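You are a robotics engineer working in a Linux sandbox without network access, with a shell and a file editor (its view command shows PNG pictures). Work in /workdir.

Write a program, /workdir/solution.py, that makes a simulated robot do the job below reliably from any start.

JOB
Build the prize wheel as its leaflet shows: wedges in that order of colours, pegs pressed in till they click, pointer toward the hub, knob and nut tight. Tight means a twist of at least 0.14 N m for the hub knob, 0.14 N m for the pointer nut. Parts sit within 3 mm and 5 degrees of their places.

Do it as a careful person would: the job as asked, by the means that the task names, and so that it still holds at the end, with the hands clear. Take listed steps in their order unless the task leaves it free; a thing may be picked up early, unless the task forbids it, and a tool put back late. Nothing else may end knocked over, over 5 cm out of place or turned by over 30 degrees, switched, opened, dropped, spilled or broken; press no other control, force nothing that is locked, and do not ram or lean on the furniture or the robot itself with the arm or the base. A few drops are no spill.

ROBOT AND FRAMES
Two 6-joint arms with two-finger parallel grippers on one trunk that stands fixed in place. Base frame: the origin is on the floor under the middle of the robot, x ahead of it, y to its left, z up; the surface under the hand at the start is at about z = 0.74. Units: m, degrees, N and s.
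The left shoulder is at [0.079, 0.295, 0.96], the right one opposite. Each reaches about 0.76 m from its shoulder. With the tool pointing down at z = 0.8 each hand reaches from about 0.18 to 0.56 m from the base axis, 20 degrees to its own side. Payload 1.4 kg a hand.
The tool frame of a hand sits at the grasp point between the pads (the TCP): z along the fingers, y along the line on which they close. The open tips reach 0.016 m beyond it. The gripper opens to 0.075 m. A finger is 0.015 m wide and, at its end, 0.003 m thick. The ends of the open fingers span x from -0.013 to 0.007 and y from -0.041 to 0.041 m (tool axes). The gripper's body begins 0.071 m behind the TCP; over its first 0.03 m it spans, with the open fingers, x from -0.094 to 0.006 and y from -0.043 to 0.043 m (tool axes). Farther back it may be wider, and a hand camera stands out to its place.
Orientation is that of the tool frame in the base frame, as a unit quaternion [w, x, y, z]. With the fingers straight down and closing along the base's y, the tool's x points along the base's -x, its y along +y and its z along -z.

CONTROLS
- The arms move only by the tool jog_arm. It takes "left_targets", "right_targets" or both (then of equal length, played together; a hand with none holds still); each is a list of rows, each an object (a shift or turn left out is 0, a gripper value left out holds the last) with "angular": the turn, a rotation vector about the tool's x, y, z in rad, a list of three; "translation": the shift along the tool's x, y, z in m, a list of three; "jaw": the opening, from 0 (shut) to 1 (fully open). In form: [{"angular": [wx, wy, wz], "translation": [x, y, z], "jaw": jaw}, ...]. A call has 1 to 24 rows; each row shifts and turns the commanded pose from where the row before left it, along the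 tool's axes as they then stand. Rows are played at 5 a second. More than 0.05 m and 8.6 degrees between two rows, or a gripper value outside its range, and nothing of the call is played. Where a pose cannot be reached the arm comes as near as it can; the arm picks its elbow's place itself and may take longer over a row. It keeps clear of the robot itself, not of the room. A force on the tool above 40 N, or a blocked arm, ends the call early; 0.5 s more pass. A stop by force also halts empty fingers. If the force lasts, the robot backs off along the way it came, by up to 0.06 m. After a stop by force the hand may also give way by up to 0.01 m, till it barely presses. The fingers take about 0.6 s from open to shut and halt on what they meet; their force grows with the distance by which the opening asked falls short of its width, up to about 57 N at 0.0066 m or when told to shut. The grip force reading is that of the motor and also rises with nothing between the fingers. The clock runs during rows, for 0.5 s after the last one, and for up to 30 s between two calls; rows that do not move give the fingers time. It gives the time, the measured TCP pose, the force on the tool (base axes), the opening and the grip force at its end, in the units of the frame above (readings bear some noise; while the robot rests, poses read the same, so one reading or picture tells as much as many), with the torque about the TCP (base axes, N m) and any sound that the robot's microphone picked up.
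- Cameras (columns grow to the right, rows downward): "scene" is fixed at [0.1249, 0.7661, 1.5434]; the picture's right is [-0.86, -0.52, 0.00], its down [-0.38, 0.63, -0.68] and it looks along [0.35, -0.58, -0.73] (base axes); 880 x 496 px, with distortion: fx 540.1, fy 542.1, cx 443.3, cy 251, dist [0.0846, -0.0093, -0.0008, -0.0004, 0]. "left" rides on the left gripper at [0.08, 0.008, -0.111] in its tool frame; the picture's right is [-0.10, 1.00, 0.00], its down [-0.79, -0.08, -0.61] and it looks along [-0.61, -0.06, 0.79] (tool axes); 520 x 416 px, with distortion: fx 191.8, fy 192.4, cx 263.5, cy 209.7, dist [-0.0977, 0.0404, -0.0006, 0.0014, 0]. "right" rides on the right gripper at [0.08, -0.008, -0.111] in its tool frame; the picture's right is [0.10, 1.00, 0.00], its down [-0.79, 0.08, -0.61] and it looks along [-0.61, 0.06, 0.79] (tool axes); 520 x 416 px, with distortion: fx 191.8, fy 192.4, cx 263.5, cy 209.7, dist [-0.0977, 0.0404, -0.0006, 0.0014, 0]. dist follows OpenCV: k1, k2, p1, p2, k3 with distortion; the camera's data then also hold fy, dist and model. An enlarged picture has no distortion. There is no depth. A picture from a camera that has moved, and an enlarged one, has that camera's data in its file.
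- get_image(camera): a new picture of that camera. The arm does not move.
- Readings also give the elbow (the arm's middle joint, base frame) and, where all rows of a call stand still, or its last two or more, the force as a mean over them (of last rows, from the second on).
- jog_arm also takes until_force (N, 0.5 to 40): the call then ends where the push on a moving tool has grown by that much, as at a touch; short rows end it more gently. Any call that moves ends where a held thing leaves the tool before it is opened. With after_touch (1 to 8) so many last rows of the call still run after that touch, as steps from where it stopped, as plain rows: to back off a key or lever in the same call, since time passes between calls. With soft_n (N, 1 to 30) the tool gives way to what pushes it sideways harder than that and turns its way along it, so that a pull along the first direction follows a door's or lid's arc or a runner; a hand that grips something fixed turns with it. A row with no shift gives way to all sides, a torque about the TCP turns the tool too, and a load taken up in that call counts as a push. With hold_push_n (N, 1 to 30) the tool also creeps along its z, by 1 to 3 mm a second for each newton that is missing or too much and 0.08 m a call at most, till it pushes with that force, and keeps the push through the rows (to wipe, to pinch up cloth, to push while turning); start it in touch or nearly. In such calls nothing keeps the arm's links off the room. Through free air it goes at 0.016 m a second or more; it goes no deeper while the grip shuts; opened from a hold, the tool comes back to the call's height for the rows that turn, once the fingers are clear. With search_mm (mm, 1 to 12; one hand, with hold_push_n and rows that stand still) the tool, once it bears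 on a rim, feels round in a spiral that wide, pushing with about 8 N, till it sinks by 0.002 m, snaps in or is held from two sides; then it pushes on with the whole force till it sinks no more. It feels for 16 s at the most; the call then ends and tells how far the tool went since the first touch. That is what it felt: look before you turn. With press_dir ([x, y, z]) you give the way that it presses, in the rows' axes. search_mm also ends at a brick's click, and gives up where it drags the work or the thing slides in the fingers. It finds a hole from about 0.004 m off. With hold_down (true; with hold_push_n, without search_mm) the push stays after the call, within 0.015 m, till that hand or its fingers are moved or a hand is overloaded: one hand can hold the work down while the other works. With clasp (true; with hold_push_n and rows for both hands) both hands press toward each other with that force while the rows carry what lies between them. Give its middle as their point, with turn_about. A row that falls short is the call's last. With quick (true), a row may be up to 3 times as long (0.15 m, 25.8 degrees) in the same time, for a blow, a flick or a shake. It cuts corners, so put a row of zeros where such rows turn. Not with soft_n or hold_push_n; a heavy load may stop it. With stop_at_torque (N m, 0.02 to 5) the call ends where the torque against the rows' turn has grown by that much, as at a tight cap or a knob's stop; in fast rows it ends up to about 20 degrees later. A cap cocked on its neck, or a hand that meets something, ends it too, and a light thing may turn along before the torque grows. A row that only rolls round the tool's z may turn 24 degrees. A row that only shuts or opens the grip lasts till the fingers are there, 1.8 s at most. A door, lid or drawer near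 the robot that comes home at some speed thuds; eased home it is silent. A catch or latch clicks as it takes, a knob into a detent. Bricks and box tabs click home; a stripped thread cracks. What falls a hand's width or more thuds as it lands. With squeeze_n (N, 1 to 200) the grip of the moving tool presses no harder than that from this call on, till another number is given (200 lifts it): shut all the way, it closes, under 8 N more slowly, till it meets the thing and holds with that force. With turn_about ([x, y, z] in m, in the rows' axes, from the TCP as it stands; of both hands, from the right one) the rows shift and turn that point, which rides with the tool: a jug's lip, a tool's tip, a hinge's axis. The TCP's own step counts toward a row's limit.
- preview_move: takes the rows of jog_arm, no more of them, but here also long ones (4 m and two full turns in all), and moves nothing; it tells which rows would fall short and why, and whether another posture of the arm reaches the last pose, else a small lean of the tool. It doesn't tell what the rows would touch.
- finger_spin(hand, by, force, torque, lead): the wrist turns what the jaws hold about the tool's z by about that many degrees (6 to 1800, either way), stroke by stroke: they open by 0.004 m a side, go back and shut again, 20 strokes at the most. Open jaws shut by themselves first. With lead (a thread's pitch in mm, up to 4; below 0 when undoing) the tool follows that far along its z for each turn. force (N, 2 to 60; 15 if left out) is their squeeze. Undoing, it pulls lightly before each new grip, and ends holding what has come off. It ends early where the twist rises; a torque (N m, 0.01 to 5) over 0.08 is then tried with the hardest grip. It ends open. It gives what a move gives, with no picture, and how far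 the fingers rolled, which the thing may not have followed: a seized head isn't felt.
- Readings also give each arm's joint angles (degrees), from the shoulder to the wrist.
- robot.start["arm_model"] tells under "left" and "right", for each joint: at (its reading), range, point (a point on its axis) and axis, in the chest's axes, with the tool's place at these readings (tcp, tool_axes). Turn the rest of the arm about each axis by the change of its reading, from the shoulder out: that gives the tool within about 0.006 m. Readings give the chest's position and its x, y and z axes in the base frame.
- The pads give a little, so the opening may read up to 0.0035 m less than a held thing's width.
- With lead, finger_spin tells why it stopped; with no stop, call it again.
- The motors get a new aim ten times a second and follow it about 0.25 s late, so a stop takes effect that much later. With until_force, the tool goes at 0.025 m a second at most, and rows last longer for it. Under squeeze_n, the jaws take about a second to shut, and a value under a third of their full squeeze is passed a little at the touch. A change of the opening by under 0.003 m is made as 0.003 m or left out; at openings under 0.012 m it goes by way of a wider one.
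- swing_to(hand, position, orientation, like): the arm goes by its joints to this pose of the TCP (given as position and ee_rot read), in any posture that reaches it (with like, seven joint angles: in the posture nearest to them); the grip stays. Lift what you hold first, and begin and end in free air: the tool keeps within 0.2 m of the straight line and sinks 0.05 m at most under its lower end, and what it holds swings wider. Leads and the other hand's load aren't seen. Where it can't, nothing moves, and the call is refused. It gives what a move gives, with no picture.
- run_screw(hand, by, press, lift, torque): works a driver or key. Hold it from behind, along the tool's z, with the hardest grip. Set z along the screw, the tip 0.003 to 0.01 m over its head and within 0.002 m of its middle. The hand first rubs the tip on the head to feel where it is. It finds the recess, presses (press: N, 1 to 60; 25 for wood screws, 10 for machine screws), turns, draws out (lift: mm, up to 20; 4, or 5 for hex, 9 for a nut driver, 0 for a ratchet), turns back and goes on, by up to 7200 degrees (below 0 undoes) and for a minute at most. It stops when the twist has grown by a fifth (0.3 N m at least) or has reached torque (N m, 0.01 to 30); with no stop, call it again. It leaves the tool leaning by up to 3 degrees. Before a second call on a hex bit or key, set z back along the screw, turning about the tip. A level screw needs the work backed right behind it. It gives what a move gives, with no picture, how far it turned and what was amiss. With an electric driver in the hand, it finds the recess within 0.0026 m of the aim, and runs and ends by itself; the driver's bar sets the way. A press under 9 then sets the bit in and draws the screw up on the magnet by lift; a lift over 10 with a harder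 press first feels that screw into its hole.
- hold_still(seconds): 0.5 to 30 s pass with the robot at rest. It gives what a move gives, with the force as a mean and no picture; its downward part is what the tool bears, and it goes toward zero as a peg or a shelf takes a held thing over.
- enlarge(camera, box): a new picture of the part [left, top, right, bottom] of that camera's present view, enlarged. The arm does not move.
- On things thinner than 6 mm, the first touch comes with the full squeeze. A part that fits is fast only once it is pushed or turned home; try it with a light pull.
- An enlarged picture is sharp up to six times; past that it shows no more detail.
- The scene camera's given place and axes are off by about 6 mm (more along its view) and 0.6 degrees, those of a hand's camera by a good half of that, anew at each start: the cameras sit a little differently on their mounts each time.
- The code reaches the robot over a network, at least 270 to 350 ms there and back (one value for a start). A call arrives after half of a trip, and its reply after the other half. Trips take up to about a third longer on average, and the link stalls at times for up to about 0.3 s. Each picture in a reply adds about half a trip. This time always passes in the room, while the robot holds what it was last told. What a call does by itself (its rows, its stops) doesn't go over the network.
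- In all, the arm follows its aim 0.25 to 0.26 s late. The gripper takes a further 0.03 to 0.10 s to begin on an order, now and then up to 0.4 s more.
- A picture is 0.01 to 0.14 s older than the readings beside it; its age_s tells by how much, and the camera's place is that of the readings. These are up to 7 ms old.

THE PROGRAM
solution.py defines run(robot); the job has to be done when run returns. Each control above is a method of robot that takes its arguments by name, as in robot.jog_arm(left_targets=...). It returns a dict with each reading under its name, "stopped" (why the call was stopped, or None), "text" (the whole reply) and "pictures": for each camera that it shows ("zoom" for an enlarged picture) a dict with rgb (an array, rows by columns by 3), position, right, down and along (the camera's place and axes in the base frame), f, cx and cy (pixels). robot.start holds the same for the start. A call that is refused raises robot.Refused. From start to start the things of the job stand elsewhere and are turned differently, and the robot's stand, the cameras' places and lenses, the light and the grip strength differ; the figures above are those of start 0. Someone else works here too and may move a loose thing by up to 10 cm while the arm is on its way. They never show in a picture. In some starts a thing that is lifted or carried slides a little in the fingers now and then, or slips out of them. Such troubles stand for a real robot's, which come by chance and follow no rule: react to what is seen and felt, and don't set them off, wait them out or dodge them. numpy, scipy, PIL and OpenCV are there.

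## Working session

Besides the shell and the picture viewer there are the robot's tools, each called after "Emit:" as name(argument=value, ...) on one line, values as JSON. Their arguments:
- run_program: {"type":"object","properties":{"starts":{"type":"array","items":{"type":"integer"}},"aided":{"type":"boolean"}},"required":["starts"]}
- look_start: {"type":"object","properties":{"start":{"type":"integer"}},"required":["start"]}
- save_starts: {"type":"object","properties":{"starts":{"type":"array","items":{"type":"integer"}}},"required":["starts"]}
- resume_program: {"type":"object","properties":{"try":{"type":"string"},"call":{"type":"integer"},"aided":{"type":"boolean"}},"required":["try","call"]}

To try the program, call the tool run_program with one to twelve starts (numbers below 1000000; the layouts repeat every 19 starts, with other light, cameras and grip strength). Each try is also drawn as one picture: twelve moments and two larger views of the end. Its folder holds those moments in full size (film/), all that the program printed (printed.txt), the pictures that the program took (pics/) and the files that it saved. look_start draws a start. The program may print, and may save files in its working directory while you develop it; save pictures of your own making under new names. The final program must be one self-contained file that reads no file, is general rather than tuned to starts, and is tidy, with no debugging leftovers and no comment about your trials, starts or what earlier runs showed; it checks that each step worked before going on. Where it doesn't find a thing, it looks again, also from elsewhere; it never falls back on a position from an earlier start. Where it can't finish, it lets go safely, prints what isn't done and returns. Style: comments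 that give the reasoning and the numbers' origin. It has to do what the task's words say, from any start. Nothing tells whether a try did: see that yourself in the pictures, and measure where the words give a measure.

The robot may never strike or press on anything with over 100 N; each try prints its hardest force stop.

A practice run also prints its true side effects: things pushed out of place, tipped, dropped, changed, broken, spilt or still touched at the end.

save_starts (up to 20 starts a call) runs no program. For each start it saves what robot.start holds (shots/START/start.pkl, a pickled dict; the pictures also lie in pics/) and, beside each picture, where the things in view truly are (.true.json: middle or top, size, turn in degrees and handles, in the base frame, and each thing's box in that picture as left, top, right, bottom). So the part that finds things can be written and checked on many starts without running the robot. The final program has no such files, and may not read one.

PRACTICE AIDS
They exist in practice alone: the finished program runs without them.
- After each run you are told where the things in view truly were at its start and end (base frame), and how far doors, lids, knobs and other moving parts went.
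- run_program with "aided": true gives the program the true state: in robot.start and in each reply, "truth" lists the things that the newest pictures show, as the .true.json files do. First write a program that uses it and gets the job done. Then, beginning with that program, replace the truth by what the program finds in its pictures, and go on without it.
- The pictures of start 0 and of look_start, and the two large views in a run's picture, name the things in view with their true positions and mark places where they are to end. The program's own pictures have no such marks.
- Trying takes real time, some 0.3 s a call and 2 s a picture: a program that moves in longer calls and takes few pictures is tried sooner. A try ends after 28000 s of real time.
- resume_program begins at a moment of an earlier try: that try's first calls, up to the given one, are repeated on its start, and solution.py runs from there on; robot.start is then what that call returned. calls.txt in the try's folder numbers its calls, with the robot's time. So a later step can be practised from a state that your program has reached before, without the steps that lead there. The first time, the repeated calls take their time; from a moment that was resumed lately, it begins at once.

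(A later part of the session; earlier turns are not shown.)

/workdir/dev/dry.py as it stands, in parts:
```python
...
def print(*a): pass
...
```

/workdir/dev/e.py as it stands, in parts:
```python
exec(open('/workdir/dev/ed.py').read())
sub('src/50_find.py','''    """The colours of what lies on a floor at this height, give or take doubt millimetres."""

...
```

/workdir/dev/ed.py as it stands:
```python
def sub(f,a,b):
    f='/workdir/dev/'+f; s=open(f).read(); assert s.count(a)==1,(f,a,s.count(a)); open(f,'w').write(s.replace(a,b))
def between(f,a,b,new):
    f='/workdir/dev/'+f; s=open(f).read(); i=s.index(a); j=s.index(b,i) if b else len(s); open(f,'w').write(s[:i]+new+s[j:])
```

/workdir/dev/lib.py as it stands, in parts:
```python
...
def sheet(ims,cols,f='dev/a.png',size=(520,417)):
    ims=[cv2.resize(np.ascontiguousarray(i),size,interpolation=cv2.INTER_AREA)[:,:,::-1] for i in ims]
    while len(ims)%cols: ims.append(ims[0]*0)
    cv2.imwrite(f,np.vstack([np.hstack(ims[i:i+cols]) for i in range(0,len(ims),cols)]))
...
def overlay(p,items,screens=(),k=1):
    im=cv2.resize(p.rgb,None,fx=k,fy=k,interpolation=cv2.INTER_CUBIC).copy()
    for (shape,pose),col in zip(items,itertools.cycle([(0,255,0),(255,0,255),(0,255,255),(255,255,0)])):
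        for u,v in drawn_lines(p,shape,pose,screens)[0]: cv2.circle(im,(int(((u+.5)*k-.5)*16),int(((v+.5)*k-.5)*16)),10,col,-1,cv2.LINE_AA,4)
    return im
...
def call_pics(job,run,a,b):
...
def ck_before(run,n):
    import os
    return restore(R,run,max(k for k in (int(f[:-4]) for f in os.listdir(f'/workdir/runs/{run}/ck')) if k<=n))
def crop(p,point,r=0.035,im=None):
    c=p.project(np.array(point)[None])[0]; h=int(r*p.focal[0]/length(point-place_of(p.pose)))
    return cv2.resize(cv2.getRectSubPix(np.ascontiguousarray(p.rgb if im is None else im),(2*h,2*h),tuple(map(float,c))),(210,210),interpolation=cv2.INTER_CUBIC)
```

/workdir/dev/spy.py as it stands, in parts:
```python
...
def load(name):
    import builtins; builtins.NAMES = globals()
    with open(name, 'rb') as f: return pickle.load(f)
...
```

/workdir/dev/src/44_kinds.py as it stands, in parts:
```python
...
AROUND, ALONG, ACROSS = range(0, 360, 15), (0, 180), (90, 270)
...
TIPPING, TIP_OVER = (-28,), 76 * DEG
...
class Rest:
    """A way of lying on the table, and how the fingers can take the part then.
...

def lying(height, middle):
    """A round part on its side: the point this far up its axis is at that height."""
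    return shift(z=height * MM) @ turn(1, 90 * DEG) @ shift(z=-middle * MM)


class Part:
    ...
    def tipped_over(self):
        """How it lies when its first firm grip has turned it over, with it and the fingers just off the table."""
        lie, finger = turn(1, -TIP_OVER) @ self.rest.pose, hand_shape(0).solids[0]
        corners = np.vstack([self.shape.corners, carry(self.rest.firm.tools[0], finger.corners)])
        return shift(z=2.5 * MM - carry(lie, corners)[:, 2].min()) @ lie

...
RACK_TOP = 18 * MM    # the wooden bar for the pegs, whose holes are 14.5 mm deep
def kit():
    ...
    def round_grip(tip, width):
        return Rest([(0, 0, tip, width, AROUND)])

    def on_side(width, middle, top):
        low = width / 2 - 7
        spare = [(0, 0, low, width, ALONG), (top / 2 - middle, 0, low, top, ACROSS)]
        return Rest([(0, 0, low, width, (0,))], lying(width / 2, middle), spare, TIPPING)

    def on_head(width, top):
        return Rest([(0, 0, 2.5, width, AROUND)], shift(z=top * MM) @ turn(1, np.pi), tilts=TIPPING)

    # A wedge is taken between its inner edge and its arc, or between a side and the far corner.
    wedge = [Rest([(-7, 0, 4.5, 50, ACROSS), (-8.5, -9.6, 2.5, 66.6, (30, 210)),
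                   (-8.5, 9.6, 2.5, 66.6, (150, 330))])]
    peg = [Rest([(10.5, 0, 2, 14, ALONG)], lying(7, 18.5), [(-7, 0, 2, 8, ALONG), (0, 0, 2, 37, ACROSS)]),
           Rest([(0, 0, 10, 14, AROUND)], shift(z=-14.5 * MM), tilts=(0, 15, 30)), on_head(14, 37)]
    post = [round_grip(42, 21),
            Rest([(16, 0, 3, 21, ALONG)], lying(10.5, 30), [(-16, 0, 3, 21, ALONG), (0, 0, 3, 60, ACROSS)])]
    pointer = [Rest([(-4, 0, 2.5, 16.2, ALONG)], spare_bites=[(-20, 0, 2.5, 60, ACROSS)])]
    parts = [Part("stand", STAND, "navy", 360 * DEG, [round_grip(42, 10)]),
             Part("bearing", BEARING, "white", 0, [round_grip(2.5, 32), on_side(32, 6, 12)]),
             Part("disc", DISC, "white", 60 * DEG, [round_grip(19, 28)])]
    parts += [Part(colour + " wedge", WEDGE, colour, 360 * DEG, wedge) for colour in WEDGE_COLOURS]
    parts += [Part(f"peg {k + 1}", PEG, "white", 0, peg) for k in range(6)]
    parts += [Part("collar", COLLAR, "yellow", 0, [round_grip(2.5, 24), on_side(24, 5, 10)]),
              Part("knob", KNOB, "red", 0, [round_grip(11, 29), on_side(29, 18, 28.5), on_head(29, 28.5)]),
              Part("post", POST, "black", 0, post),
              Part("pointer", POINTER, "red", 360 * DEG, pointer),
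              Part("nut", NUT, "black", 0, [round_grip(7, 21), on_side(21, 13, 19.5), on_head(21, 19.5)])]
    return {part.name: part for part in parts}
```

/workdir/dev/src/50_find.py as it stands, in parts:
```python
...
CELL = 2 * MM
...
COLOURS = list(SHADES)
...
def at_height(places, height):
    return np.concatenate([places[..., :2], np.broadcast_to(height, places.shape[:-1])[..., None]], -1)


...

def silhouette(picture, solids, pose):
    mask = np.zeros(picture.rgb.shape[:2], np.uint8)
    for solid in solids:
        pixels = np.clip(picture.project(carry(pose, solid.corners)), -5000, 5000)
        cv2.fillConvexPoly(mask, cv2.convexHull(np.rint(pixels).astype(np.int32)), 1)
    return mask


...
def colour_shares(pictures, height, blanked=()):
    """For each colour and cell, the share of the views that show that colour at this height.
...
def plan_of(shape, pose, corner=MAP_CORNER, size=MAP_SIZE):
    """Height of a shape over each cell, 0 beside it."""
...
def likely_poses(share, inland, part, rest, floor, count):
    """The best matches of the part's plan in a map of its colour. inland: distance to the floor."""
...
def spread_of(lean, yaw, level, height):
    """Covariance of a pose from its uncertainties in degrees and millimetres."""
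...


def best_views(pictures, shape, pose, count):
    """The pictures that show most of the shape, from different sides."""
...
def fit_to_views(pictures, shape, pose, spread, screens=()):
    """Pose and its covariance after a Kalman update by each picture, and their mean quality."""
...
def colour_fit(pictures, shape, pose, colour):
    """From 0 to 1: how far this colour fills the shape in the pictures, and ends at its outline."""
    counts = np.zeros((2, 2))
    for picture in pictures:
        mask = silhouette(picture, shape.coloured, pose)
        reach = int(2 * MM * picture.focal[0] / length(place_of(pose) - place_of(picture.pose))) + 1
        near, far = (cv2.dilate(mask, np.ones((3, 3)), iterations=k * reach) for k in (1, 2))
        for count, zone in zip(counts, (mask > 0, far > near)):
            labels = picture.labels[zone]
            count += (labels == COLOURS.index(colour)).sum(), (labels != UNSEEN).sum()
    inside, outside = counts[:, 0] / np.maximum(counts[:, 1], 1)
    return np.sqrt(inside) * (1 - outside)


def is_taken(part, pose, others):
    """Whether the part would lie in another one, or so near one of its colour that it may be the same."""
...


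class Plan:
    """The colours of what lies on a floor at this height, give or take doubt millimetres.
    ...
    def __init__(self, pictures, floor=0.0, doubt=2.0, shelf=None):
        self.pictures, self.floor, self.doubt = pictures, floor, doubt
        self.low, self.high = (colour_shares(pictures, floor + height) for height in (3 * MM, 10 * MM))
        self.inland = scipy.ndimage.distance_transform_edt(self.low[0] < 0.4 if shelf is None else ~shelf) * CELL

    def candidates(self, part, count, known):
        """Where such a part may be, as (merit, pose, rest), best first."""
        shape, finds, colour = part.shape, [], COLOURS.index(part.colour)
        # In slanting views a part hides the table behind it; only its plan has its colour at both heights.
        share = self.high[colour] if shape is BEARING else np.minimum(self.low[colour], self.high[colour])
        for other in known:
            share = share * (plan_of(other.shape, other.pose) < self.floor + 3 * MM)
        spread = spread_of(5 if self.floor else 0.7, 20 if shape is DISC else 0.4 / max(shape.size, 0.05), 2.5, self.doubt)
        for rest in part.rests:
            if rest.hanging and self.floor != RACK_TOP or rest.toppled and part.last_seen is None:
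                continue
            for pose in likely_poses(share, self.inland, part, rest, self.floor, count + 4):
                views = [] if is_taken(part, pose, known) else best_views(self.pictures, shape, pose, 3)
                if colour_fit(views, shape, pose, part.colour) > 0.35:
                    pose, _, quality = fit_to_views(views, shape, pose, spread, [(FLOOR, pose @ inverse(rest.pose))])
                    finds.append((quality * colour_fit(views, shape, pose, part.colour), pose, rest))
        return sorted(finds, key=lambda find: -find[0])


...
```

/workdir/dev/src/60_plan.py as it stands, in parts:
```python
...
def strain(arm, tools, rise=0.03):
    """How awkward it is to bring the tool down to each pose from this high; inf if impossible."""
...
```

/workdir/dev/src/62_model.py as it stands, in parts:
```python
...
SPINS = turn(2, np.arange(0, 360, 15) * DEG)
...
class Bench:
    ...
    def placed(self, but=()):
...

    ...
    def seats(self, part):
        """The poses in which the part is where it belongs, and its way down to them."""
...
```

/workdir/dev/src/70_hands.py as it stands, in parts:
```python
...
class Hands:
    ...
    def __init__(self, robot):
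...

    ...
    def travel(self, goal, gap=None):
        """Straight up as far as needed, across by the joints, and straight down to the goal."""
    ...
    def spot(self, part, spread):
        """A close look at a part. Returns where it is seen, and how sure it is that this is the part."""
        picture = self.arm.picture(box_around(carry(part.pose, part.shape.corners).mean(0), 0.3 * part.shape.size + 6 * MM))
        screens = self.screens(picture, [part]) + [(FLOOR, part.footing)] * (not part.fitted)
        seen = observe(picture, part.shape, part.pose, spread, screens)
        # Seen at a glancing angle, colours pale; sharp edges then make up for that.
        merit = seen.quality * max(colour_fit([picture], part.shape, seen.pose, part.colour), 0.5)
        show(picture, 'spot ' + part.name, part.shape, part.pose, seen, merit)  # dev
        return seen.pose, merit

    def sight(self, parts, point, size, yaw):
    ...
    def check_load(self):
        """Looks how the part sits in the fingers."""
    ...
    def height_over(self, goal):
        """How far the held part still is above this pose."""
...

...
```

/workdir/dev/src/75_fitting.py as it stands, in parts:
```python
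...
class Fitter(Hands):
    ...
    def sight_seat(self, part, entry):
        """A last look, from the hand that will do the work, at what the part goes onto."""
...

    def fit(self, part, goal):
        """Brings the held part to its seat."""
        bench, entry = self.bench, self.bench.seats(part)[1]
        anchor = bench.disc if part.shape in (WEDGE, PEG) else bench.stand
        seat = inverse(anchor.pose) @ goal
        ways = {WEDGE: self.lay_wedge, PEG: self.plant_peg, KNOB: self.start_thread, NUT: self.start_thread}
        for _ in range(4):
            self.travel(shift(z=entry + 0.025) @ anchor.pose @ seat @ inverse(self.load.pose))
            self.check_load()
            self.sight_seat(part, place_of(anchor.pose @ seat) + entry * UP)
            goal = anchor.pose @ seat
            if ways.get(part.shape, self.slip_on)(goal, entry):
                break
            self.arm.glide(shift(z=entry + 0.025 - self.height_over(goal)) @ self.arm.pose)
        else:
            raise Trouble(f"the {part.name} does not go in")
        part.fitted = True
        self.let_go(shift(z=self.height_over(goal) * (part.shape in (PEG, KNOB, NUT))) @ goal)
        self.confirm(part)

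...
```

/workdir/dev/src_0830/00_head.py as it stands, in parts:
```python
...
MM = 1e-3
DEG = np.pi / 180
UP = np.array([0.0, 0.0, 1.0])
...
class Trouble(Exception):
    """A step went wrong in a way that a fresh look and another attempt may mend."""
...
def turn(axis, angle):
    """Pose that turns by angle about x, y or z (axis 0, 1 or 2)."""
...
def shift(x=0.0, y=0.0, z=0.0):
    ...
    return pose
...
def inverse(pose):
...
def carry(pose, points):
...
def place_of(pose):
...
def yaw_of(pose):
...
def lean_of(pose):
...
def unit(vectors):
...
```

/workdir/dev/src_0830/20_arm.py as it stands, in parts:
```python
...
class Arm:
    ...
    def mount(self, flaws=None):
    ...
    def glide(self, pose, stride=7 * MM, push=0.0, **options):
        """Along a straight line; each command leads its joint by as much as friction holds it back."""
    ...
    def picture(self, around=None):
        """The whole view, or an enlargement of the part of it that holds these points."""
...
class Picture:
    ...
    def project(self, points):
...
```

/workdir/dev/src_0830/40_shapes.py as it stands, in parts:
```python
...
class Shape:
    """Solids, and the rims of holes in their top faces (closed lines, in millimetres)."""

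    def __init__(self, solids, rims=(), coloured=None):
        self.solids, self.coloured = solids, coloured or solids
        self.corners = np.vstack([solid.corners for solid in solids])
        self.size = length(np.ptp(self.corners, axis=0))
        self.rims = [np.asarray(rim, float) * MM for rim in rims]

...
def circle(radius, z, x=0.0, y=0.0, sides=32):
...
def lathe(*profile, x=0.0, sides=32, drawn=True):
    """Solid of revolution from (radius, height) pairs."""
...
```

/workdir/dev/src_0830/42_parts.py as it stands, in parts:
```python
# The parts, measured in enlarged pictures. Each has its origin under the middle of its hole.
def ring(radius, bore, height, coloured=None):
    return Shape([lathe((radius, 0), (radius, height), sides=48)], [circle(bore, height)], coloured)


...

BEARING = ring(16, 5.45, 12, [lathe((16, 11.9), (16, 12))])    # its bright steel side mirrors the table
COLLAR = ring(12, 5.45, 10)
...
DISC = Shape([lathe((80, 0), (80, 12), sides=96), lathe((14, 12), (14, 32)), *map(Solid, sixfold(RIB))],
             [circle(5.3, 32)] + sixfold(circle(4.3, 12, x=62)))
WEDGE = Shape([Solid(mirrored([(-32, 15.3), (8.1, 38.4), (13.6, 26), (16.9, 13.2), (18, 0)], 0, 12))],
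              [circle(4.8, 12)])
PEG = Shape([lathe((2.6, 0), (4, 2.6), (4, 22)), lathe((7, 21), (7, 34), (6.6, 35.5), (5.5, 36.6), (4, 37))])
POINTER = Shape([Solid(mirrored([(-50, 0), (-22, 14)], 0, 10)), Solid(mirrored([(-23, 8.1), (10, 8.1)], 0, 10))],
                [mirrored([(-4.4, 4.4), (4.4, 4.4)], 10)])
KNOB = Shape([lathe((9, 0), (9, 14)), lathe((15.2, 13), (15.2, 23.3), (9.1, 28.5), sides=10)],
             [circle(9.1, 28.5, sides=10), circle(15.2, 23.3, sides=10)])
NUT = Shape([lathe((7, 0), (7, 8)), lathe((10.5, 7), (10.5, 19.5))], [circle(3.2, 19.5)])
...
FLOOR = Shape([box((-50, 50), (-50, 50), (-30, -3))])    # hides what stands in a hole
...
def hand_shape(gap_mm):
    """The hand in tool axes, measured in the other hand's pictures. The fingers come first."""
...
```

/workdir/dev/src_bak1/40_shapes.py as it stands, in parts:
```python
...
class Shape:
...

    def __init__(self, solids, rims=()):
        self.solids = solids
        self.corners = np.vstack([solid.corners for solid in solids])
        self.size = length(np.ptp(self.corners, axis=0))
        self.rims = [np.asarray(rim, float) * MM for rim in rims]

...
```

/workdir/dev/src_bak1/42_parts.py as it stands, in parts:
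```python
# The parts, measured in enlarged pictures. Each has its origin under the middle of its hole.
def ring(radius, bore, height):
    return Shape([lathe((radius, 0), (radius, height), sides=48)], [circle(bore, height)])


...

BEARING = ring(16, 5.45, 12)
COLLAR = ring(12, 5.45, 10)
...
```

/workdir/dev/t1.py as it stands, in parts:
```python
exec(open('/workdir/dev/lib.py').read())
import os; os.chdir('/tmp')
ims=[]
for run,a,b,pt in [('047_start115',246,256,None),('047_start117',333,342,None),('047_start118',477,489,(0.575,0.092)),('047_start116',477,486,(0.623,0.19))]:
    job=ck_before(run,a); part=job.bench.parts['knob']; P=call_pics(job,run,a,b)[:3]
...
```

View /workdir/dev/a.png

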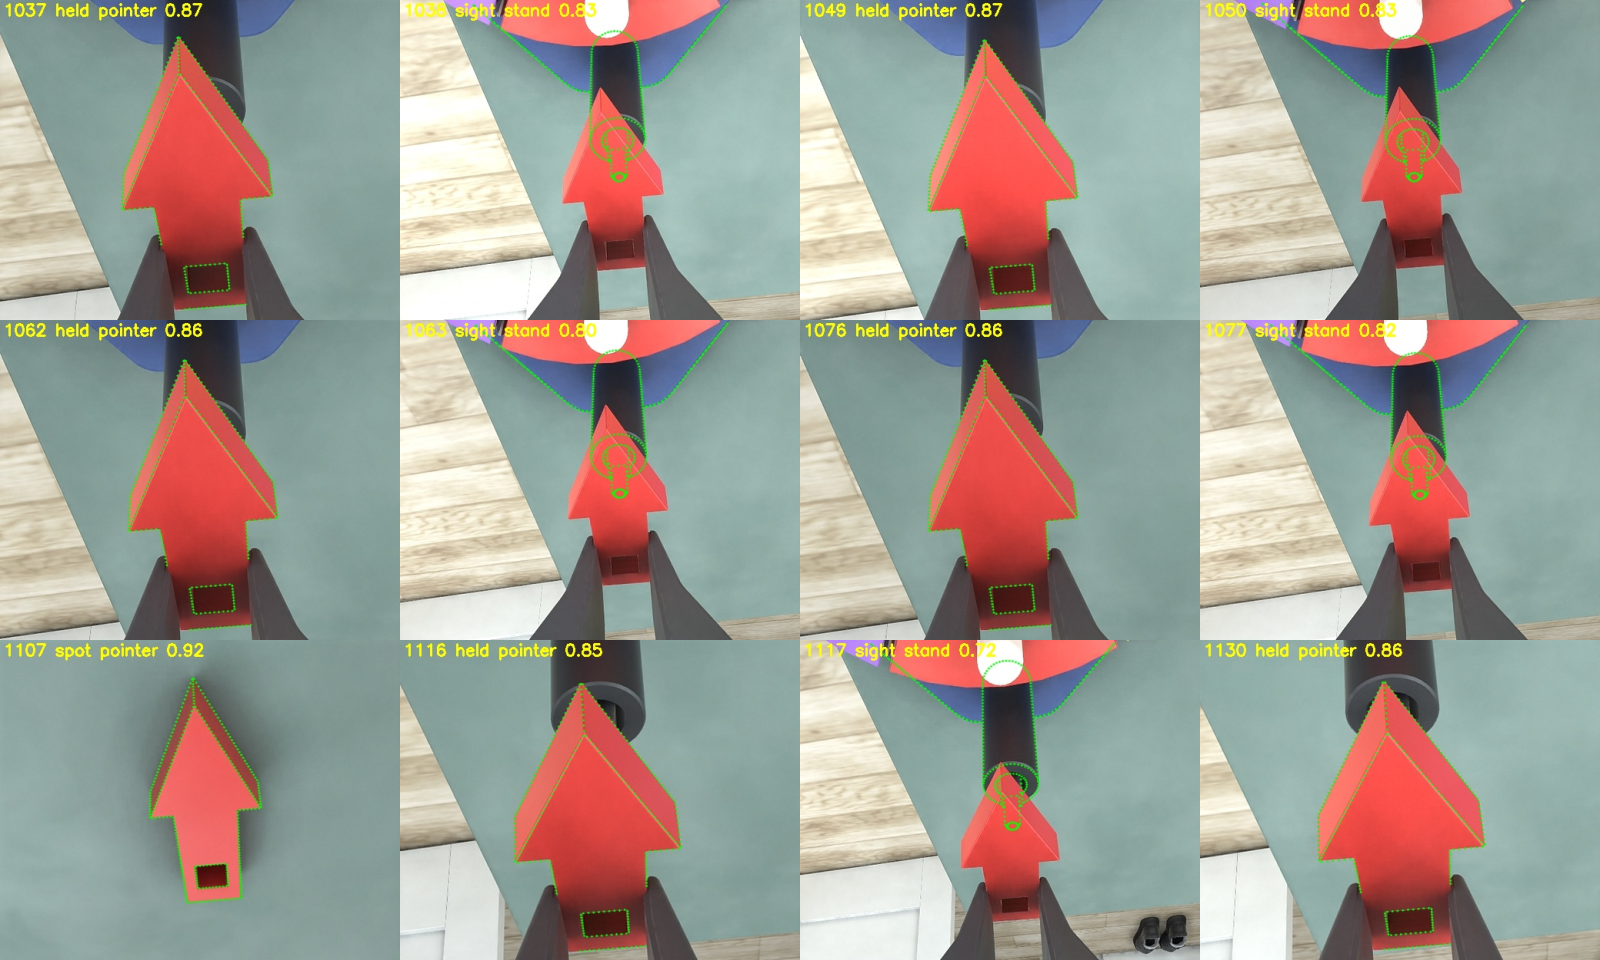

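```bash
cd /workdir/dev; cp -r src src_0940; cat ed.py; cat > e1.py <<'EOF'
exec(open('ed.py').read())
# pointer looks from beside the stud; retries vary the aim
between('src/75_fitting.py','    def fit(self, part, goal):','        part.fitted = True\n','''    def hold_over(self, pose):
        """Brings the held part to where the camera sees both it and what it goes onto, which is under this pose."""
        arm, tool = self.arm, pose @ inverse(self.load.pose)
        if self.load.part.shape is not POINTER:
            return self.travel(tool)
        # The pointer would hide its stud. It comes in from the side, so the joints' play stays as it is in the picture.
        side = min((1, -1), key=lambda side: strain(arm, tool @ shift(y=side * 35 * MM), 0.0))
        self.travel(tool @ shift(y=side * 35 * MM))
        arm.glide(tool @ shift(y=side * 24 * MM), 4 * MM)

    def fit(self, part, goal):
        """Brings the held part to its seat."""
        bench, entry = self.bench, self.bench.seats(part)[1]
        anchor = bench.disc if part.shape in (WEDGE, PEG) else bench.stand
        seat = inverse(anchor.pose) @ goal
        ways = {WEDGE: self.lay_wedge, PEG: self.plant_peg, KNOB: self.start_thread, NUT: self.start_thread}
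        # A picture tells least about distance, so the last attempts aim a little nearer and farther.
        for farther in (0.0, 0.0, -1.8 * MM, 1.8 * MM):
            self.hold_over(shift(z=entry + 0.025) @ anchor.pose @ seat)
            self.check_load()
            self.sight_seat(part, place_of(anchor.pose @ seat) + entry * UP)
            goal = anchor.pose @ seat
            away = unit(at_height(place_of(goal) - place_of(self.arm.pose @ self.arm.mount()), 0.0))
            if ways.get(part.shape, self.slip_on)(shift(*(farther * away)) @ goal, entry):
                break
            self.arm.glide(shift(z=entry + 0.025 - self.height_over(goal)) @ self.arm.pose)
        else:
            raise Trouble(f"the {part.name} does not go in")
''')
sub('src/70_hands.py','''        return seen.pose, merit
''','''        spin = 0.0 if part.period else yaw_of(inverse(part.pose) @ seen.pose)    # of a round part, it means nothing
        return seen.pose @ turn(2, -spin), merit
''')
# knob leaning on its neck
sub('src/44_kinds.py','''def lying(height, middle):
    """A round part on its side: the point this far up its axis is at that height."""
    return shift(z=height * MM) @ turn(1, 90 * DEG) @ shift(z=-middle * MM)''','''def lying(height, middle, lean=90):
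    """A round part on its side: the point this far up its axis is at that height."""
    return shift(z=height * MM) @ turn(1, lean * DEG) @ shift(z=-middle * MM)''')
sub('src/44_kinds.py','''        lie, finger = turn(1, -TIP_OVER) @ self.rest.pose, hand_shape(0).solids[0]
''','''        lie, finger = turn(1, -min(TIP_OVER, lean_of(self.rest.pose))) @ self.rest.pose, hand_shape(0).solids[0]
''')
sub('src/44_kinds.py','''    post = [round_grip(42, 21),''','''    knob = [round_grip(11, 29), on_side(29, 18, 28.5), on_head(29, 28.5),
            Rest([(0, 0, 9, 29, (0,))], lying(16, 18, 62), [(0, 0, 9, 29, ALONG)], TIPPING)]    # on its neck and its rim
    post = [round_grip(42, 21),''')
sub('src/44_kinds.py','''[round_grip(11, 29), on_side(29, 18, 28.5), on_head(29, 28.5)]),''','''knob),''')
# steel shows white only where it faces up
sub('src/40_shapes.py','''    def __init__(self, solids, rims=(), coloured=None):
        self.solids, self.coloured = solids, coloured or solids
''','''    def __init__(self, solids, rims=()):
        self.solids = solids
''')
sub('src/42_parts.py','''def ring(radius, bore, height, coloured=None):
    return Shape([lathe((radius, 0), (radius, height), sides=48)], [circle(bore, height)], coloured)''','''def ring(radius, bore, height):
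    return Shape([lathe((radius, 0), (radius, height), sides=48)], [circle(bore, height)])''')
sub('src/42_parts.py','''BEARING = ring(16, 5.45, 12, [lathe((16, 11.9), (16, 12))])    # its bright steel side mirrors the table''','''BEARING = ring(16, 5.45, 12)''')
sub('src/50_find.py','''def silhouette(picture, solids, pose):
    mask = np.zeros(picture.rgb.shape[:2], np.uint8)
    for solid in solids:
        pixels = np.clip(picture.project(carry(pose, solid.corners)), -5000, 5000)
''','''def silhouette(picture, solids, pose, depth=np.inf):
    """Of the solids, from their tops down to this depth."""
    mask = np.zeros(picture.rgb.shape[:2], np.uint8)
    for corners in (carry(pose, solid.corners) for solid in solids):
        pixels = np.clip(picture.project(corners[corners[:, 2] > corners[:, 2].max() - depth]), -5000, 5000)
''')
sub('src/50_find.py','''        mask = silhouette(picture, shape.coloured, pose)
''','''        # The bearing's bright steel is white where it faces up; its sides mirror the table.
        mask = silhouette(picture, shape.solids, pose, 8 * MM if shape is BEARING else np.inf)
''')
between('src/50_find.py','        self.low, self.high =','                views = [] if','''        self.shares = functools.lru_cache()(lambda height: colour_shares(pictures, floor + height * MM))
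        self.inland = scipy.ndimage.distance_transform_edt(self.shares(3)[0] < 0.4 if shelf is None else ~shelf) * CELL

    def candidates(self, part, count, known):
        """Where such a part may be, as (merit, pose, rest), best first."""
        shape, finds, colour = part.shape, [], COLOURS.index(part.colour)
        free = np.all([plan_of(other.shape, other.pose) < self.floor + 3 * MM for other in known], axis=0)
        spread = spread_of(5 if self.floor else 0.7, 20 if shape is DISC else 0.4 / max(shape.size, 0.05), 2.5, self.doubt)
        for rest in part.rests:
            if rest.hanging and self.floor != RACK_TOP or rest.toppled and part.last_seen is None:
                continue
            # In slanting views a part hides the table behind it; only its plan has its colour at two heights.
            heights = (3, 10) if shape is not BEARING else (28,) if rest.toppled else (10,)
            share = free * np.min([self.shares(height)[colour] for height in heights], axis=0)
            for pose in likely_poses(share, self.inland, part, rest, self.floor, count + 4):
''')
EOF
python3 e1.py; sed -n 185,215p src/50_find.py; grep -n "\.low\b\|\.high\b\|coloured" src/*.py *.py | head
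```

```text
def sub(f,a,b):
    f='/workdir/dev/'+f; s=open(f).read(); assert s.count(a)==1,(f,a,s.count(a)); open(f,'w').write(s.replace(a,b))
def between(f,a,b,new):
    f='/workdir/dev/'+f; s=open(f).read(); i=s.index(a); j=s.index(b,i) if b else len(s); open(f,'w').write(s[:i]+new+s[j:])


def is_taken(part, pose, others):
    """Whether the part would lie in another one, or so near one of its colour that it may be the same."""
    core = carry(pose, part.shape.corners.mean(0)[None])
    return any(other.shape.distance(carry(inverse(other.pose), core))[0] < (6 if other.colour == part.colour else 4) * MM
               for other in others)


class Plan:
    """The colours of what lies on a floor at this height, give or take doubt millimetres.

    shelf is a map of where there is such a floor; for the table, the pictures tell that.
    """

    def __init__(self, pictures, floor=0.0, doubt=2.0, shelf=None):
        self.pictures, self.floor, self.doubt = pictures, floor, doubt
        self.shares = functools.lru_cache()(lambda height: colour_shares(pictures, floor + height * MM))
        self.inland = scipy.ndimage.distance_transform_edt(self.shares(3)[0] < 0.4 if shelf is None else ~shelf) * CELL

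    def candidates(self, part, count, known):
        """Where such a part may be, as (merit, pose, rest), best first."""
        shape, finds, colour = part.shape, [], COLOURS.index(part.colour)
        free = np.all([plan_of(other.shape, other.pose) < self.floor + 3 * MM for other in known], axis=0)
        spread = spread_of(5 if self.floor else 0.7, 20 if shape is DISC else 0.4 / max(shape.size, 0.05), 2.5, self.doubt)
        for rest in part.rests:
            if rest.hanging and self.floor != RACK_TOP or rest.toppled and part.last_seen is None:
                continue
            # In slanting views a part hides the table behind it; only its plan has its colour at two heights.
            heights = (3, 10) if shape is not BEARING else (28,) if rest.toppled else (10,)
            share = free * np.min([self.shares(height)[colour] for height in heights], axis=0)
e.py:10:sub('src/50_find.py','''        self.inland = scipy.ndimage.distance_transform_edt(self.low[0] < 0.4) * CELL
e.py:13:''','''        self.inland = scipy.ndimage.distance_transform_edt(self.low[0] < 0.4 if shelf is None else ~shelf) * CELL
e1.py:50:sub('src/40_shapes.py','''    def __init__(self, solids, rims=(), coloured=None):
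e1.py:51:        self.solids, self.coloured = solids, coloured or solids
e1.py:55:sub('src/42_parts.py','''def ring(radius, bore, height, coloured=None):
e1.py:56:    return Shape([lathe((radius, 0), (radius, height), sides=48)], [circle(bore, height)], coloured)''','''def ring(radius, bore, height):
e1.py:69:sub('src/50_find.py','''        mask = silhouette(picture, shape.coloured, pose)
e1.py:73:between('src/50_find.py','        self.low, self.high =','                views = [] if','''        self.shares = functools.lru_cache()(lambda height: colour_shares(pictures, floor + height * MM))
t1.py:6:    pl=Plan(P); c=COLOURS.index('red'); share=np.minimum(pl.low[c],pl.high[c])
```

```bash
cd /workdir/dev; grep -h "held knob\|spot knob" ../runs/04[4-7]_start[1-4]?/log.txt | sed 's/ merit//' | cut -c1-90 | head -70
```

```text
#788 spot knob q 0.90 0.89 [-0.1 -0.2 7.5] [1.6 -0.7 -2.1]
#796 held knob q 0.88 0.00 [-0.4 -0.2 0.1] [0.4 -0.2 -2.2]
#806 spot knob q 0.86 0.85 [-0.1 0.0 0.0] [-1.9 4.6 -1.7]
#814 held knob q 0.88 0.00 [-0.2 0.1 -0.4] [-1.3 0.7 -0.7]
#828 spot knob q 0.81 0.79 [0.0 -0.1 -14.3] [-0.5 0.4 -1.9]
#1044 spot knob q 0.86 0.85 [-0.1 -0.1 0.3] [-1.4 0.8 -0.5]
#60 spot knob q 0.90 0.90 [-0.1 -0.4 8.1] [1.4 0.3 -0.6]
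#68 held knob q 0.89 0.00 [-0.3 -0.5 0.1] [0.3 -0.1 -0.5]
#939 spot knob q 0.89 0.88 [-0.1 -0.1 0.0] [-1.1 -0.9 -1.0]
#946 held knob q 0.88 0.00 [-0.4 -0.0 -0.0] [0.1 -0.8 -0.3]
#960 spot knob q 0.76 0.73 [0.1 0.0 -13.8] [-0.0 0.0 -0.8]
#1153 spot knob q 0.85 0.63 [-0.2 0.1 -6.3] [0.4 -1.0 -0.0]
#93 spot knob q 0.91 0.91 [-0.1 -0.1 -6.4] [1.4 -1.9 -0.8]
#101 held knob q 0.87 0.00 [-0.2 0.1 -0.4] [0.5 -0.5 -0.8]
#722 spot knob q 0.90 0.89 [0.1 -0.1 0.2] [-0.4 0.3 -1.6]
#730 held knob q 0.87 0.00 [0.3 -0.0 -0.4] [-0.3 -0.3 -1.1]
#738 spot knob q 0.86 0.84 [0.0 -0.2 0.1] [-0.6 1.7 -1.5]
#745 held knob q 0.79 0.00 [-0.2 -0.2 -0.2] [0.9 0.5 -1.1]
#759 spot knob q 0.86 0.84 [0.3 -0.3 -14.4] [0.6 0.1 -1.1]
#952 spot knob q 0.86 0.83 [0.0 -0.3 0.0] [0.2 1.3 -0.9]
#685 spot knob q 0.88 0.88 [-0.1 -0.1 -1.6] [0.8 1.4 -1.4]
#694 held knob q 0.89 0.00 [0.0 0.1 0.3] [0.3 0.1 -1.9]
#710 spot knob q 0.75 0.75 [0.5 -0.2 -13.2] [-1.2 0.2 -1.3]
#914 spot knob q 0.84 0.83 [0.3 -0.1 8.6] [-0.7 -0.0 0.5]
#790 spot knob q 0.78 0.64 [0.0 -0.2 5.2] [1.8 1.2 1.3]
#799 held knob q 0.82 0.00 [-0.4 -0.1 0.2] [0.7 -0.4 0.3]
#806 spot knob q 0.87 0.87 [0.0 -0.1 0.5] [-0.7 -1.0 -0.7]
#814 held knob q 0.87 0.00 [0.1 -0.1 0.4] [0.3 -0.9 -0.4]
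#829 spot knob q 0.74 0.57 [-0.2 -0.4 -14.0] [-0.2 -0.2 -0.8]
#1022 spot knob q 0.81 0.74 [0.3 -0.0 8.7] [0.9 -0.4 0.0]
#85 spot knob q 0.90 0.90 [0.1 -0.2 1.9] [1.7 0.3 -1.1]
#93 held knob q 0.78 0.00 [0.4 -0.2 0.1] [0.6 -1.1 -0.5]
#856 spot knob q 0.89 0.89 [0.0 0.0 0.3] [-0.6 0.2 -1.0]
#863 held knob q 0.79 0.00 [0.2 0.1 -0.1] [0.5 -0.9 -1.0]
#878 spot knob q 0.80 0.79 [0.4 -0.3 -15.1] [0.1 -0.1 -0.7]
#1077 spot knob q 0.83 0.81 [0.2 -0.1 3.6] [0.8 0.9 0.0]
#765 spot knob q 0.86 0.85 [0.2 0.0 3.6] [-1.8 0.8 -0.8]
#773 held knob q 0.82 0.00 [0.4 -0.3 0.2] [-0.9 0.4 -0.3]
#787 spot knob q 0.80 0.78 [0.4 0.4 -14.1] [1.7 0.3 -1.3]
#985 spot knob q 0.88 0.85 [0.3 0.2 2.1] [1.2 0.7 0.3]
#58 spot knob q 0.89 0.89 [0.1 -0.1 0.7] [1.2 0.6 -1.4]
#65 held knob q 0.84 0.00 [0.0 0.3 0.3] [0.4 -1.0 -1.2]
#102 spot knob q 0.89 0.89 [0.0 -0.0 0.1] [1.2 1.1 -1.2]
#109 held knob q 0.90 0.00 [-0.2 -0.3 0.2] [-0.9 0.5 -1.1]
#983 spot knob q 0.85 0.85 [0.1 -0.1 0.6] [-0.5 -1.2 -1.5]
#1005 spot knob q 0.87 0.87 [0.0 0.1 -0.7] [-0.0 -0.2 -1.6]
#1013 held knob q 0.84 0.00 [-0.1 0.1 0.2] [-0.7 1.0 -1.3]
#1027 spot knob q 0.83 0.82 [0.0 -0.2 -13.8] [0.5 -0.2 -1.0]
#1224 spot knob q 0.85 0.84 [0.1 -0.2 0.0] [0.3 0.9 -0.5]
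#58 spot knob q 0.83 0.82 [0.1 -0.1 15.3] [1.7 -0.1 -1.8]
#65 held knob q 0.84 0.00 [0.1 -0.0 0.1] [-0.3 0.1 -2.4]
#783 spot knob q 0.86 0.86 [-0.0 -0.0 18.9] [0.1 1.0 -1.4]
#798 spot knob q 0.86 0.86 [-0.0 -0.0 0.6] [0.4 0.1 -2.0]
#805 held knob q 0.81 0.00 [-0.0 0.3 0.0] [0.1 -0.3 -1.1]
#819 spot knob q 0.79 0.61 [0.5 0.1 -15.0] [-0.3 -0.9 -0.6]
#1015 spot knob q 0.85 0.84 [0.0 0.0 13.3] [1.2 -0.1 -0.5]
#94 spot knob q 0.89 0.89 [0.1 -0.4 1.1] [3.5 1.5 0.0]
#103 held knob q 0.82 0.00 [0.1 -0.7 0.1] [1.5 -0.7 2.5]
#749 spot knob q 0.85 0.84 [0.0 -0.1 0.0] [-2.7 -1.1 -0.9]
#756 held knob q 0.91 0.00 [0.1 -0.1 1.2] [-0.7 0.1 -1.3]
#766 spot knob q 0.90 0.89 [-0.3 0.2 0.1] [-0.5 -1.8 0.6]
#774 held knob q 0.82 0.00 [0.2 -0.2 1.2] [-1.3 -0.7 0.2]
#788 spot knob q 0.79 0.57 [-0.2 -0.2 -13.3] [-0.0 -1.0 -0.6]
#979 spot knob q 0.90 0.89 [-0.1 -0.1 4.3] [1.2 -1.4 -0.1]
#137 spot knob q 0.90 0.90 [-0.3 -0.3 -2.1] [2.0 -1.7 0.2]
#146 held knob q 0.87 0.00 [-0.4 -0.6 -0.0] [1.0 -0.2 0.7]
#822 spot knob q 0.87 0.86 [-0.2 -0.3 0.1] [-0.3 0.3 -1.2]
#830 held knob q 0.82 0.00 [-0.2 -0.2 0.0] [1.2 -0.5 0.0]
#841 spot knob q 0.87 0.86 [0.0 -0.1 -0.6] [-2.8 0.6 -1.6]
#849 held knob q 0.86 0.00 [-0.2 0.3 0.0] [0.0 -0.1 -1.5]
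```

```bash
cd /workdir/dev; cat > e2.py <<'EOF'
exec(open('ed.py').read())
sub('src/70_hands.py','''        spin = 0.0 if part.period else yaw_of(inverse(part.pose) @ seen.pose)    # of a round part, it means nothing
        return seen.pose @ turn(2, -spin), merit
''','''        return seen.pose, merit
''')
EOF
python3 e2.py; cat > t2.py <<'EOF'
exec(open('/workdir/dev/lib.py').read())
ims=[]
for run,a,b,name in [('047_start115',246,256,'knob'),('047_start117',333,342,'knob'),('047_start118',477,489,'knob'),('047_start115',505,514,'bearing'),('047_start118',158,170,'bearing')]:
    job=ck_before(run,a); P=call_pics(job,run,a,b)[:3]; part=job.bench.parts[name]; part.pose=None; part.last_seen=np.zeros(3)
    t=time.time(); F=Plan(P).candidates(part,1,job.bench.placed())
    print(run,name,len(P),'%.1fs'%(time.time()-t),[('%.2f'%m,np.rint(place_of(p)/MM).tolist(),part.rests.index(r),int(lean_of(p)/DEG)) for m,p,r in F[:5]])
    if F:
        m,pose,r=F[0]
        for p in P: ims.append(crop(p,carry(pose,part.shape.corners).mean(0),0.035,overlay(p,[(part.shape,pose)])))
sheet(ims,6,'/workdir/dev/a.png',(250,250))
EOF
python3 t2.py
```

```text
047_start115 knob 3 1.5s [('0.60', [521.0, -217.0, 6.0], 3, 62), ('0.29', [518.0, -218.0, 13.0], 1, 89), ('0.26', [518.0, -202.0, -2.0], 0, 0), ('0.23', [537.0, -202.0, 14.0], 1, 90), ('0.22', [521.0, -203.0, 28.0], 2, 180)]
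047_start117 knob 2 1.0s [('0.34', [505.0, -92.0, -4.0], 0, 0), ('0.26', [506.0, -94.0, 30.0], 2, 179), ('0.26', [519.0, -97.0, 16.0], 1, 89), ('0.26', [510.0, -83.0, 10.0], 3, 61), ('0.23', [692.0, 2.0, 13.0], 1, 90)]
047_start118 knob 3 1.8s [('0.31', [583.0, 103.0, 6.0], 3, 61), ('0.28', [736.0, 41.0, 4.0], 3, 61), ('0.28', [730.0, 50.0, 29.0], 2, 179), ('0.25', [569.0, 96.0, 0.0], 0, 0), ('0.25', [727.0, 53.0, -5.0], 0, 0)]
047_start115 bearing 3 0.6s [('0.55', [524.0, 404.0, 14.0], 1, 90), ('0.30', [524.0, 401.0, 17.0], 1, 88), ('0.12', [535.0, 411.0, 0.0], 0, 0), ('0.10', [545.0, 401.0, 0.0], 0, 0), ('0.08', [516.0, 243.0, 16.0], 1, 90)]
047_start118 bearing 3 0.6s [('0.54', [543.0, 69.0, 16.0], 1, 90), ('0.30', [712.0, 183.0, 0.0], 0, 0), ('0.19', [709.0, 87.0, 0.0], 0, 0), ('0.11', [551.0, 71.0, 0.0], 0, 0), ('0.10', [697.0, 96.0, 16.0], 1, 90)]
```

View /workdir/dev/a.png

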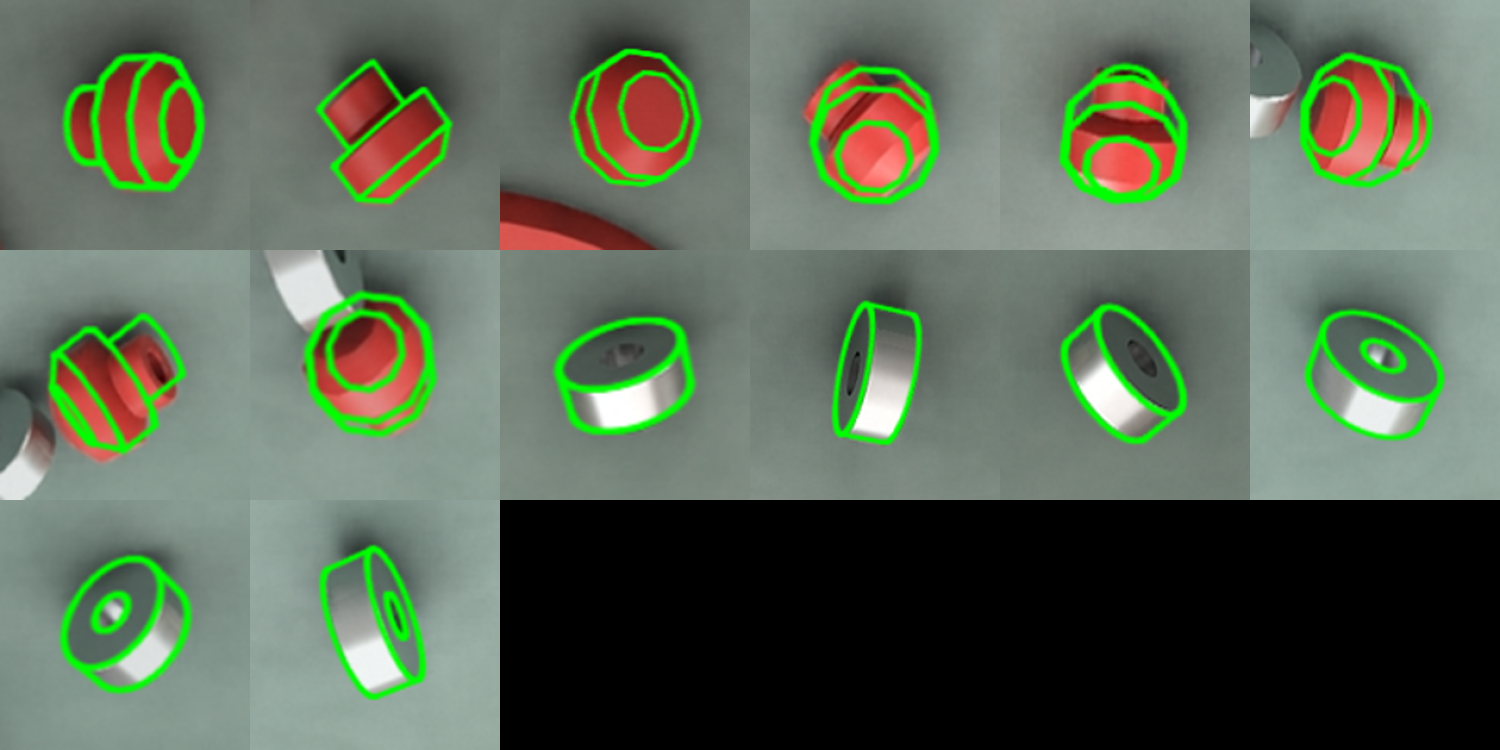

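```bash
cd /workdir/dev; cat > e3.py <<'EOF'
exec(open('ed.py').read())
between('src/50_find.py','        spread = spread_of(5 if self.floor','        return sorted(finds','''        for rest in part.rests:
            if rest.hanging and self.floor != RACK_TOP or rest.toppled and part.last_seen is None:
                continue
            # In slanting views a part hides the table behind it; only its plan has its colour at two heights.
            heights = [[(3, 10), (10, 16)], [(10,), (28,)]][shape is BEARING][rest.toppled]
            share = free * np.min([self.shares(height)[colour] for height in heights], axis=0)
            yaw = 20 if shape is DISC or rest.toppled else 0.4 / max(shape.size, 0.05)    # the map tells little of it
            spread = spread_of(5 if self.floor else 0.7, yaw, 2.5, self.doubt)
            for pose in likely_poses(share, self.inland, part, rest, self.floor, count + 4):
                views = [] if is_taken(part, pose, known) else best_views(self.pictures, shape, pose, 3)
                if colour_fit(views, shape, pose, part.colour) > 0.35:
                    pose, _, quality = fit_to_views(views, shape, pose, spread, [(FLOOR, pose @ inverse(rest.pose))])
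                    finds.append((quality * colour_fit(views, shape, pose, part.colour), pose, rest))
''')
EOF
python3 e3.py; python3 t2.py
```

```text
047_start115 knob 3 1.6s [('0.64', [521.0, -217.0, 6.0], 3, 62), ('0.28', [518.0, -219.0, 13.0], 1, 89), ('0.26', [518.0, -202.0, -2.0], 0, 0), ('0.24', [519.0, -203.0, 28.0], 2, 180), ('0.21', [523.0, -193.0, 5.0], 3, 61)]
047_start117 knob 2 1.2s [('0.66', [503.0, -106.0, 6.0], 3, 63), ('0.34', [505.0, -92.0, -4.0], 0, 0), ('0.32', [502.0, -107.0, 11.0], 1, 89), ('0.28', [506.0, -82.0, 9.0], 3, 61), ('0.25', [505.0, -94.0, 30.0], 2, 179)]
047_start118 knob 3 1.7s [('0.31', [582.0, 102.0, 10.0], 3, 62), ('0.26', [734.0, 46.0, 7.0], 3, 61), ('0.26', [579.0, 84.0, 17.0], 1, 89), ('0.25', [569.0, 96.0, 0.0], 0, 0), ('0.25', [727.0, 53.0, -5.0], 0, 0)]
047_start115 bearing 3 0.7s [('0.55', [524.0, 404.0, 14.0], 1, 90), ('0.54', [524.0, 403.0, 14.0], 1, 90), ('0.12', [535.0, 411.0, 0.0], 0, 0), ('0.11', [532.0, 249.0, 17.0], 1, 92), ('0.10', [545.0, 401.0, 0.0], 0, 0)]
047_start118 bearing 3 0.6s [('0.54', [543.0, 69.0, 16.0], 1, 90), ('0.30', [712.0, 183.0, 0.0], 0, 0), ('0.19', [709.0, 87.0, 0.0], 0, 0), ('0.11', [551.0, 71.0, 0.0], 0, 0), ('0.10', [697.0, 96.0, 16.0], 1, 90)]
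```

View /workdir/dev/a.png

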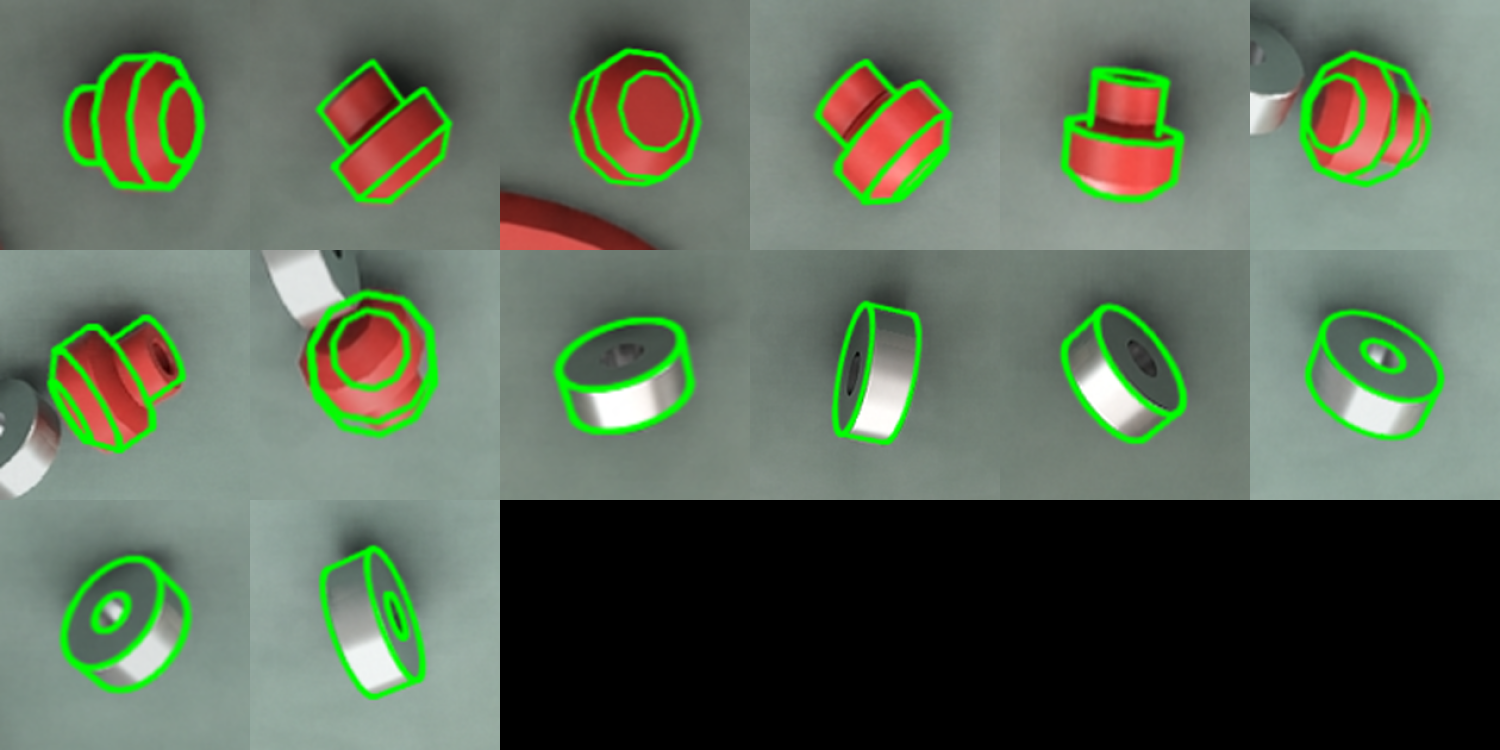

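```bash
cd /workdir/dev; cat > e3.py <<'EOF'
exec(open('ed.py').read())
sub('src/50_find.py','''                if colour_fit(views, shape, pose, part.colour) > 0.35:
''','''                if rest.toppled:    # the plan of such a stubby thing does not tell which way it points
                    pose = max(pose @ inverse(rest.pose) @ SPINS @ rest.pose,
                               key=lambda pose: colour_fit(views, shape, pose, part.colour))
                if colour_fit(views, shape, pose, part.colour) > 0.35:
''')
sub('src/50_find.py','''            yaw = 20 if shape is DISC or rest.toppled else 0.4 / max(shape.size, 0.05)    # the map tells little of it
''','''            yaw = 20 if shape is DISC or rest.toppled else 0.4 / max(shape.size, 0.05)
''')
EOF
python3 e3.py; python3 t2.py
```

```text
047_start115 knob 3 1.9s [('0.64', [521.0, -217.0, 6.0], 3, 62), ('0.28', [518.0, -219.0, 13.0], 1, 89), ('0.26', [518.0, -202.0, -2.0], 0, 0), ('0.23', [507.0, -190.0, 13.0], 1, 89), ('0.23', [519.0, -203.0, 28.0], 2, 180)]
047_start117 knob 2 1.4s [('0.66', [503.0, -106.0, 6.0], 3, 63), ('0.34', [505.0, -92.0, -4.0], 0, 0), ('0.32', [502.0, -107.0, 11.0], 1, 89), ('0.25', [509.0, -83.0, 11.0], 3, 61), ('0.23', [505.0, -93.0, 28.0], 2, 180)]
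047_start118 knob 3 2.0s [('0.32', [582.0, 102.0, 10.0], 3, 62), ('0.25', [569.0, 96.0, 0.0], 0, 0), ('0.25', [727.0, 53.0, -5.0], 0, 0), ('0.23', [740.0, 47.0, 14.0], 1, 90), ('0.23', [556.0, 101.0, 14.0], 1, 90)]
047_start115 bearing 3 0.8s [('0.57', [535.0, 408.0, 14.0], 1, 89), ('0.22', [534.0, 402.0, 19.0], 1, 89), ('0.12', [535.0, 411.0, 0.0], 0, 0), ('0.10', [545.0, 401.0, 0.0], 0, 0), ('0.10', [513.0, 241.0, 16.0], 1, 90)]
047_start118 bearing 3 0.8s [('0.54', [543.0, 69.0, 16.0], 1, 90), ('0.30', [712.0, 183.0, 0.0], 0, 0), ('0.20', [596.0, 270.0, 16.0], 1, 90), ('0.19', [709.0, 87.0, 0.0], 0, 0), ('0.11', [551.0, 71.0, 0.0], 0, 0)]
```

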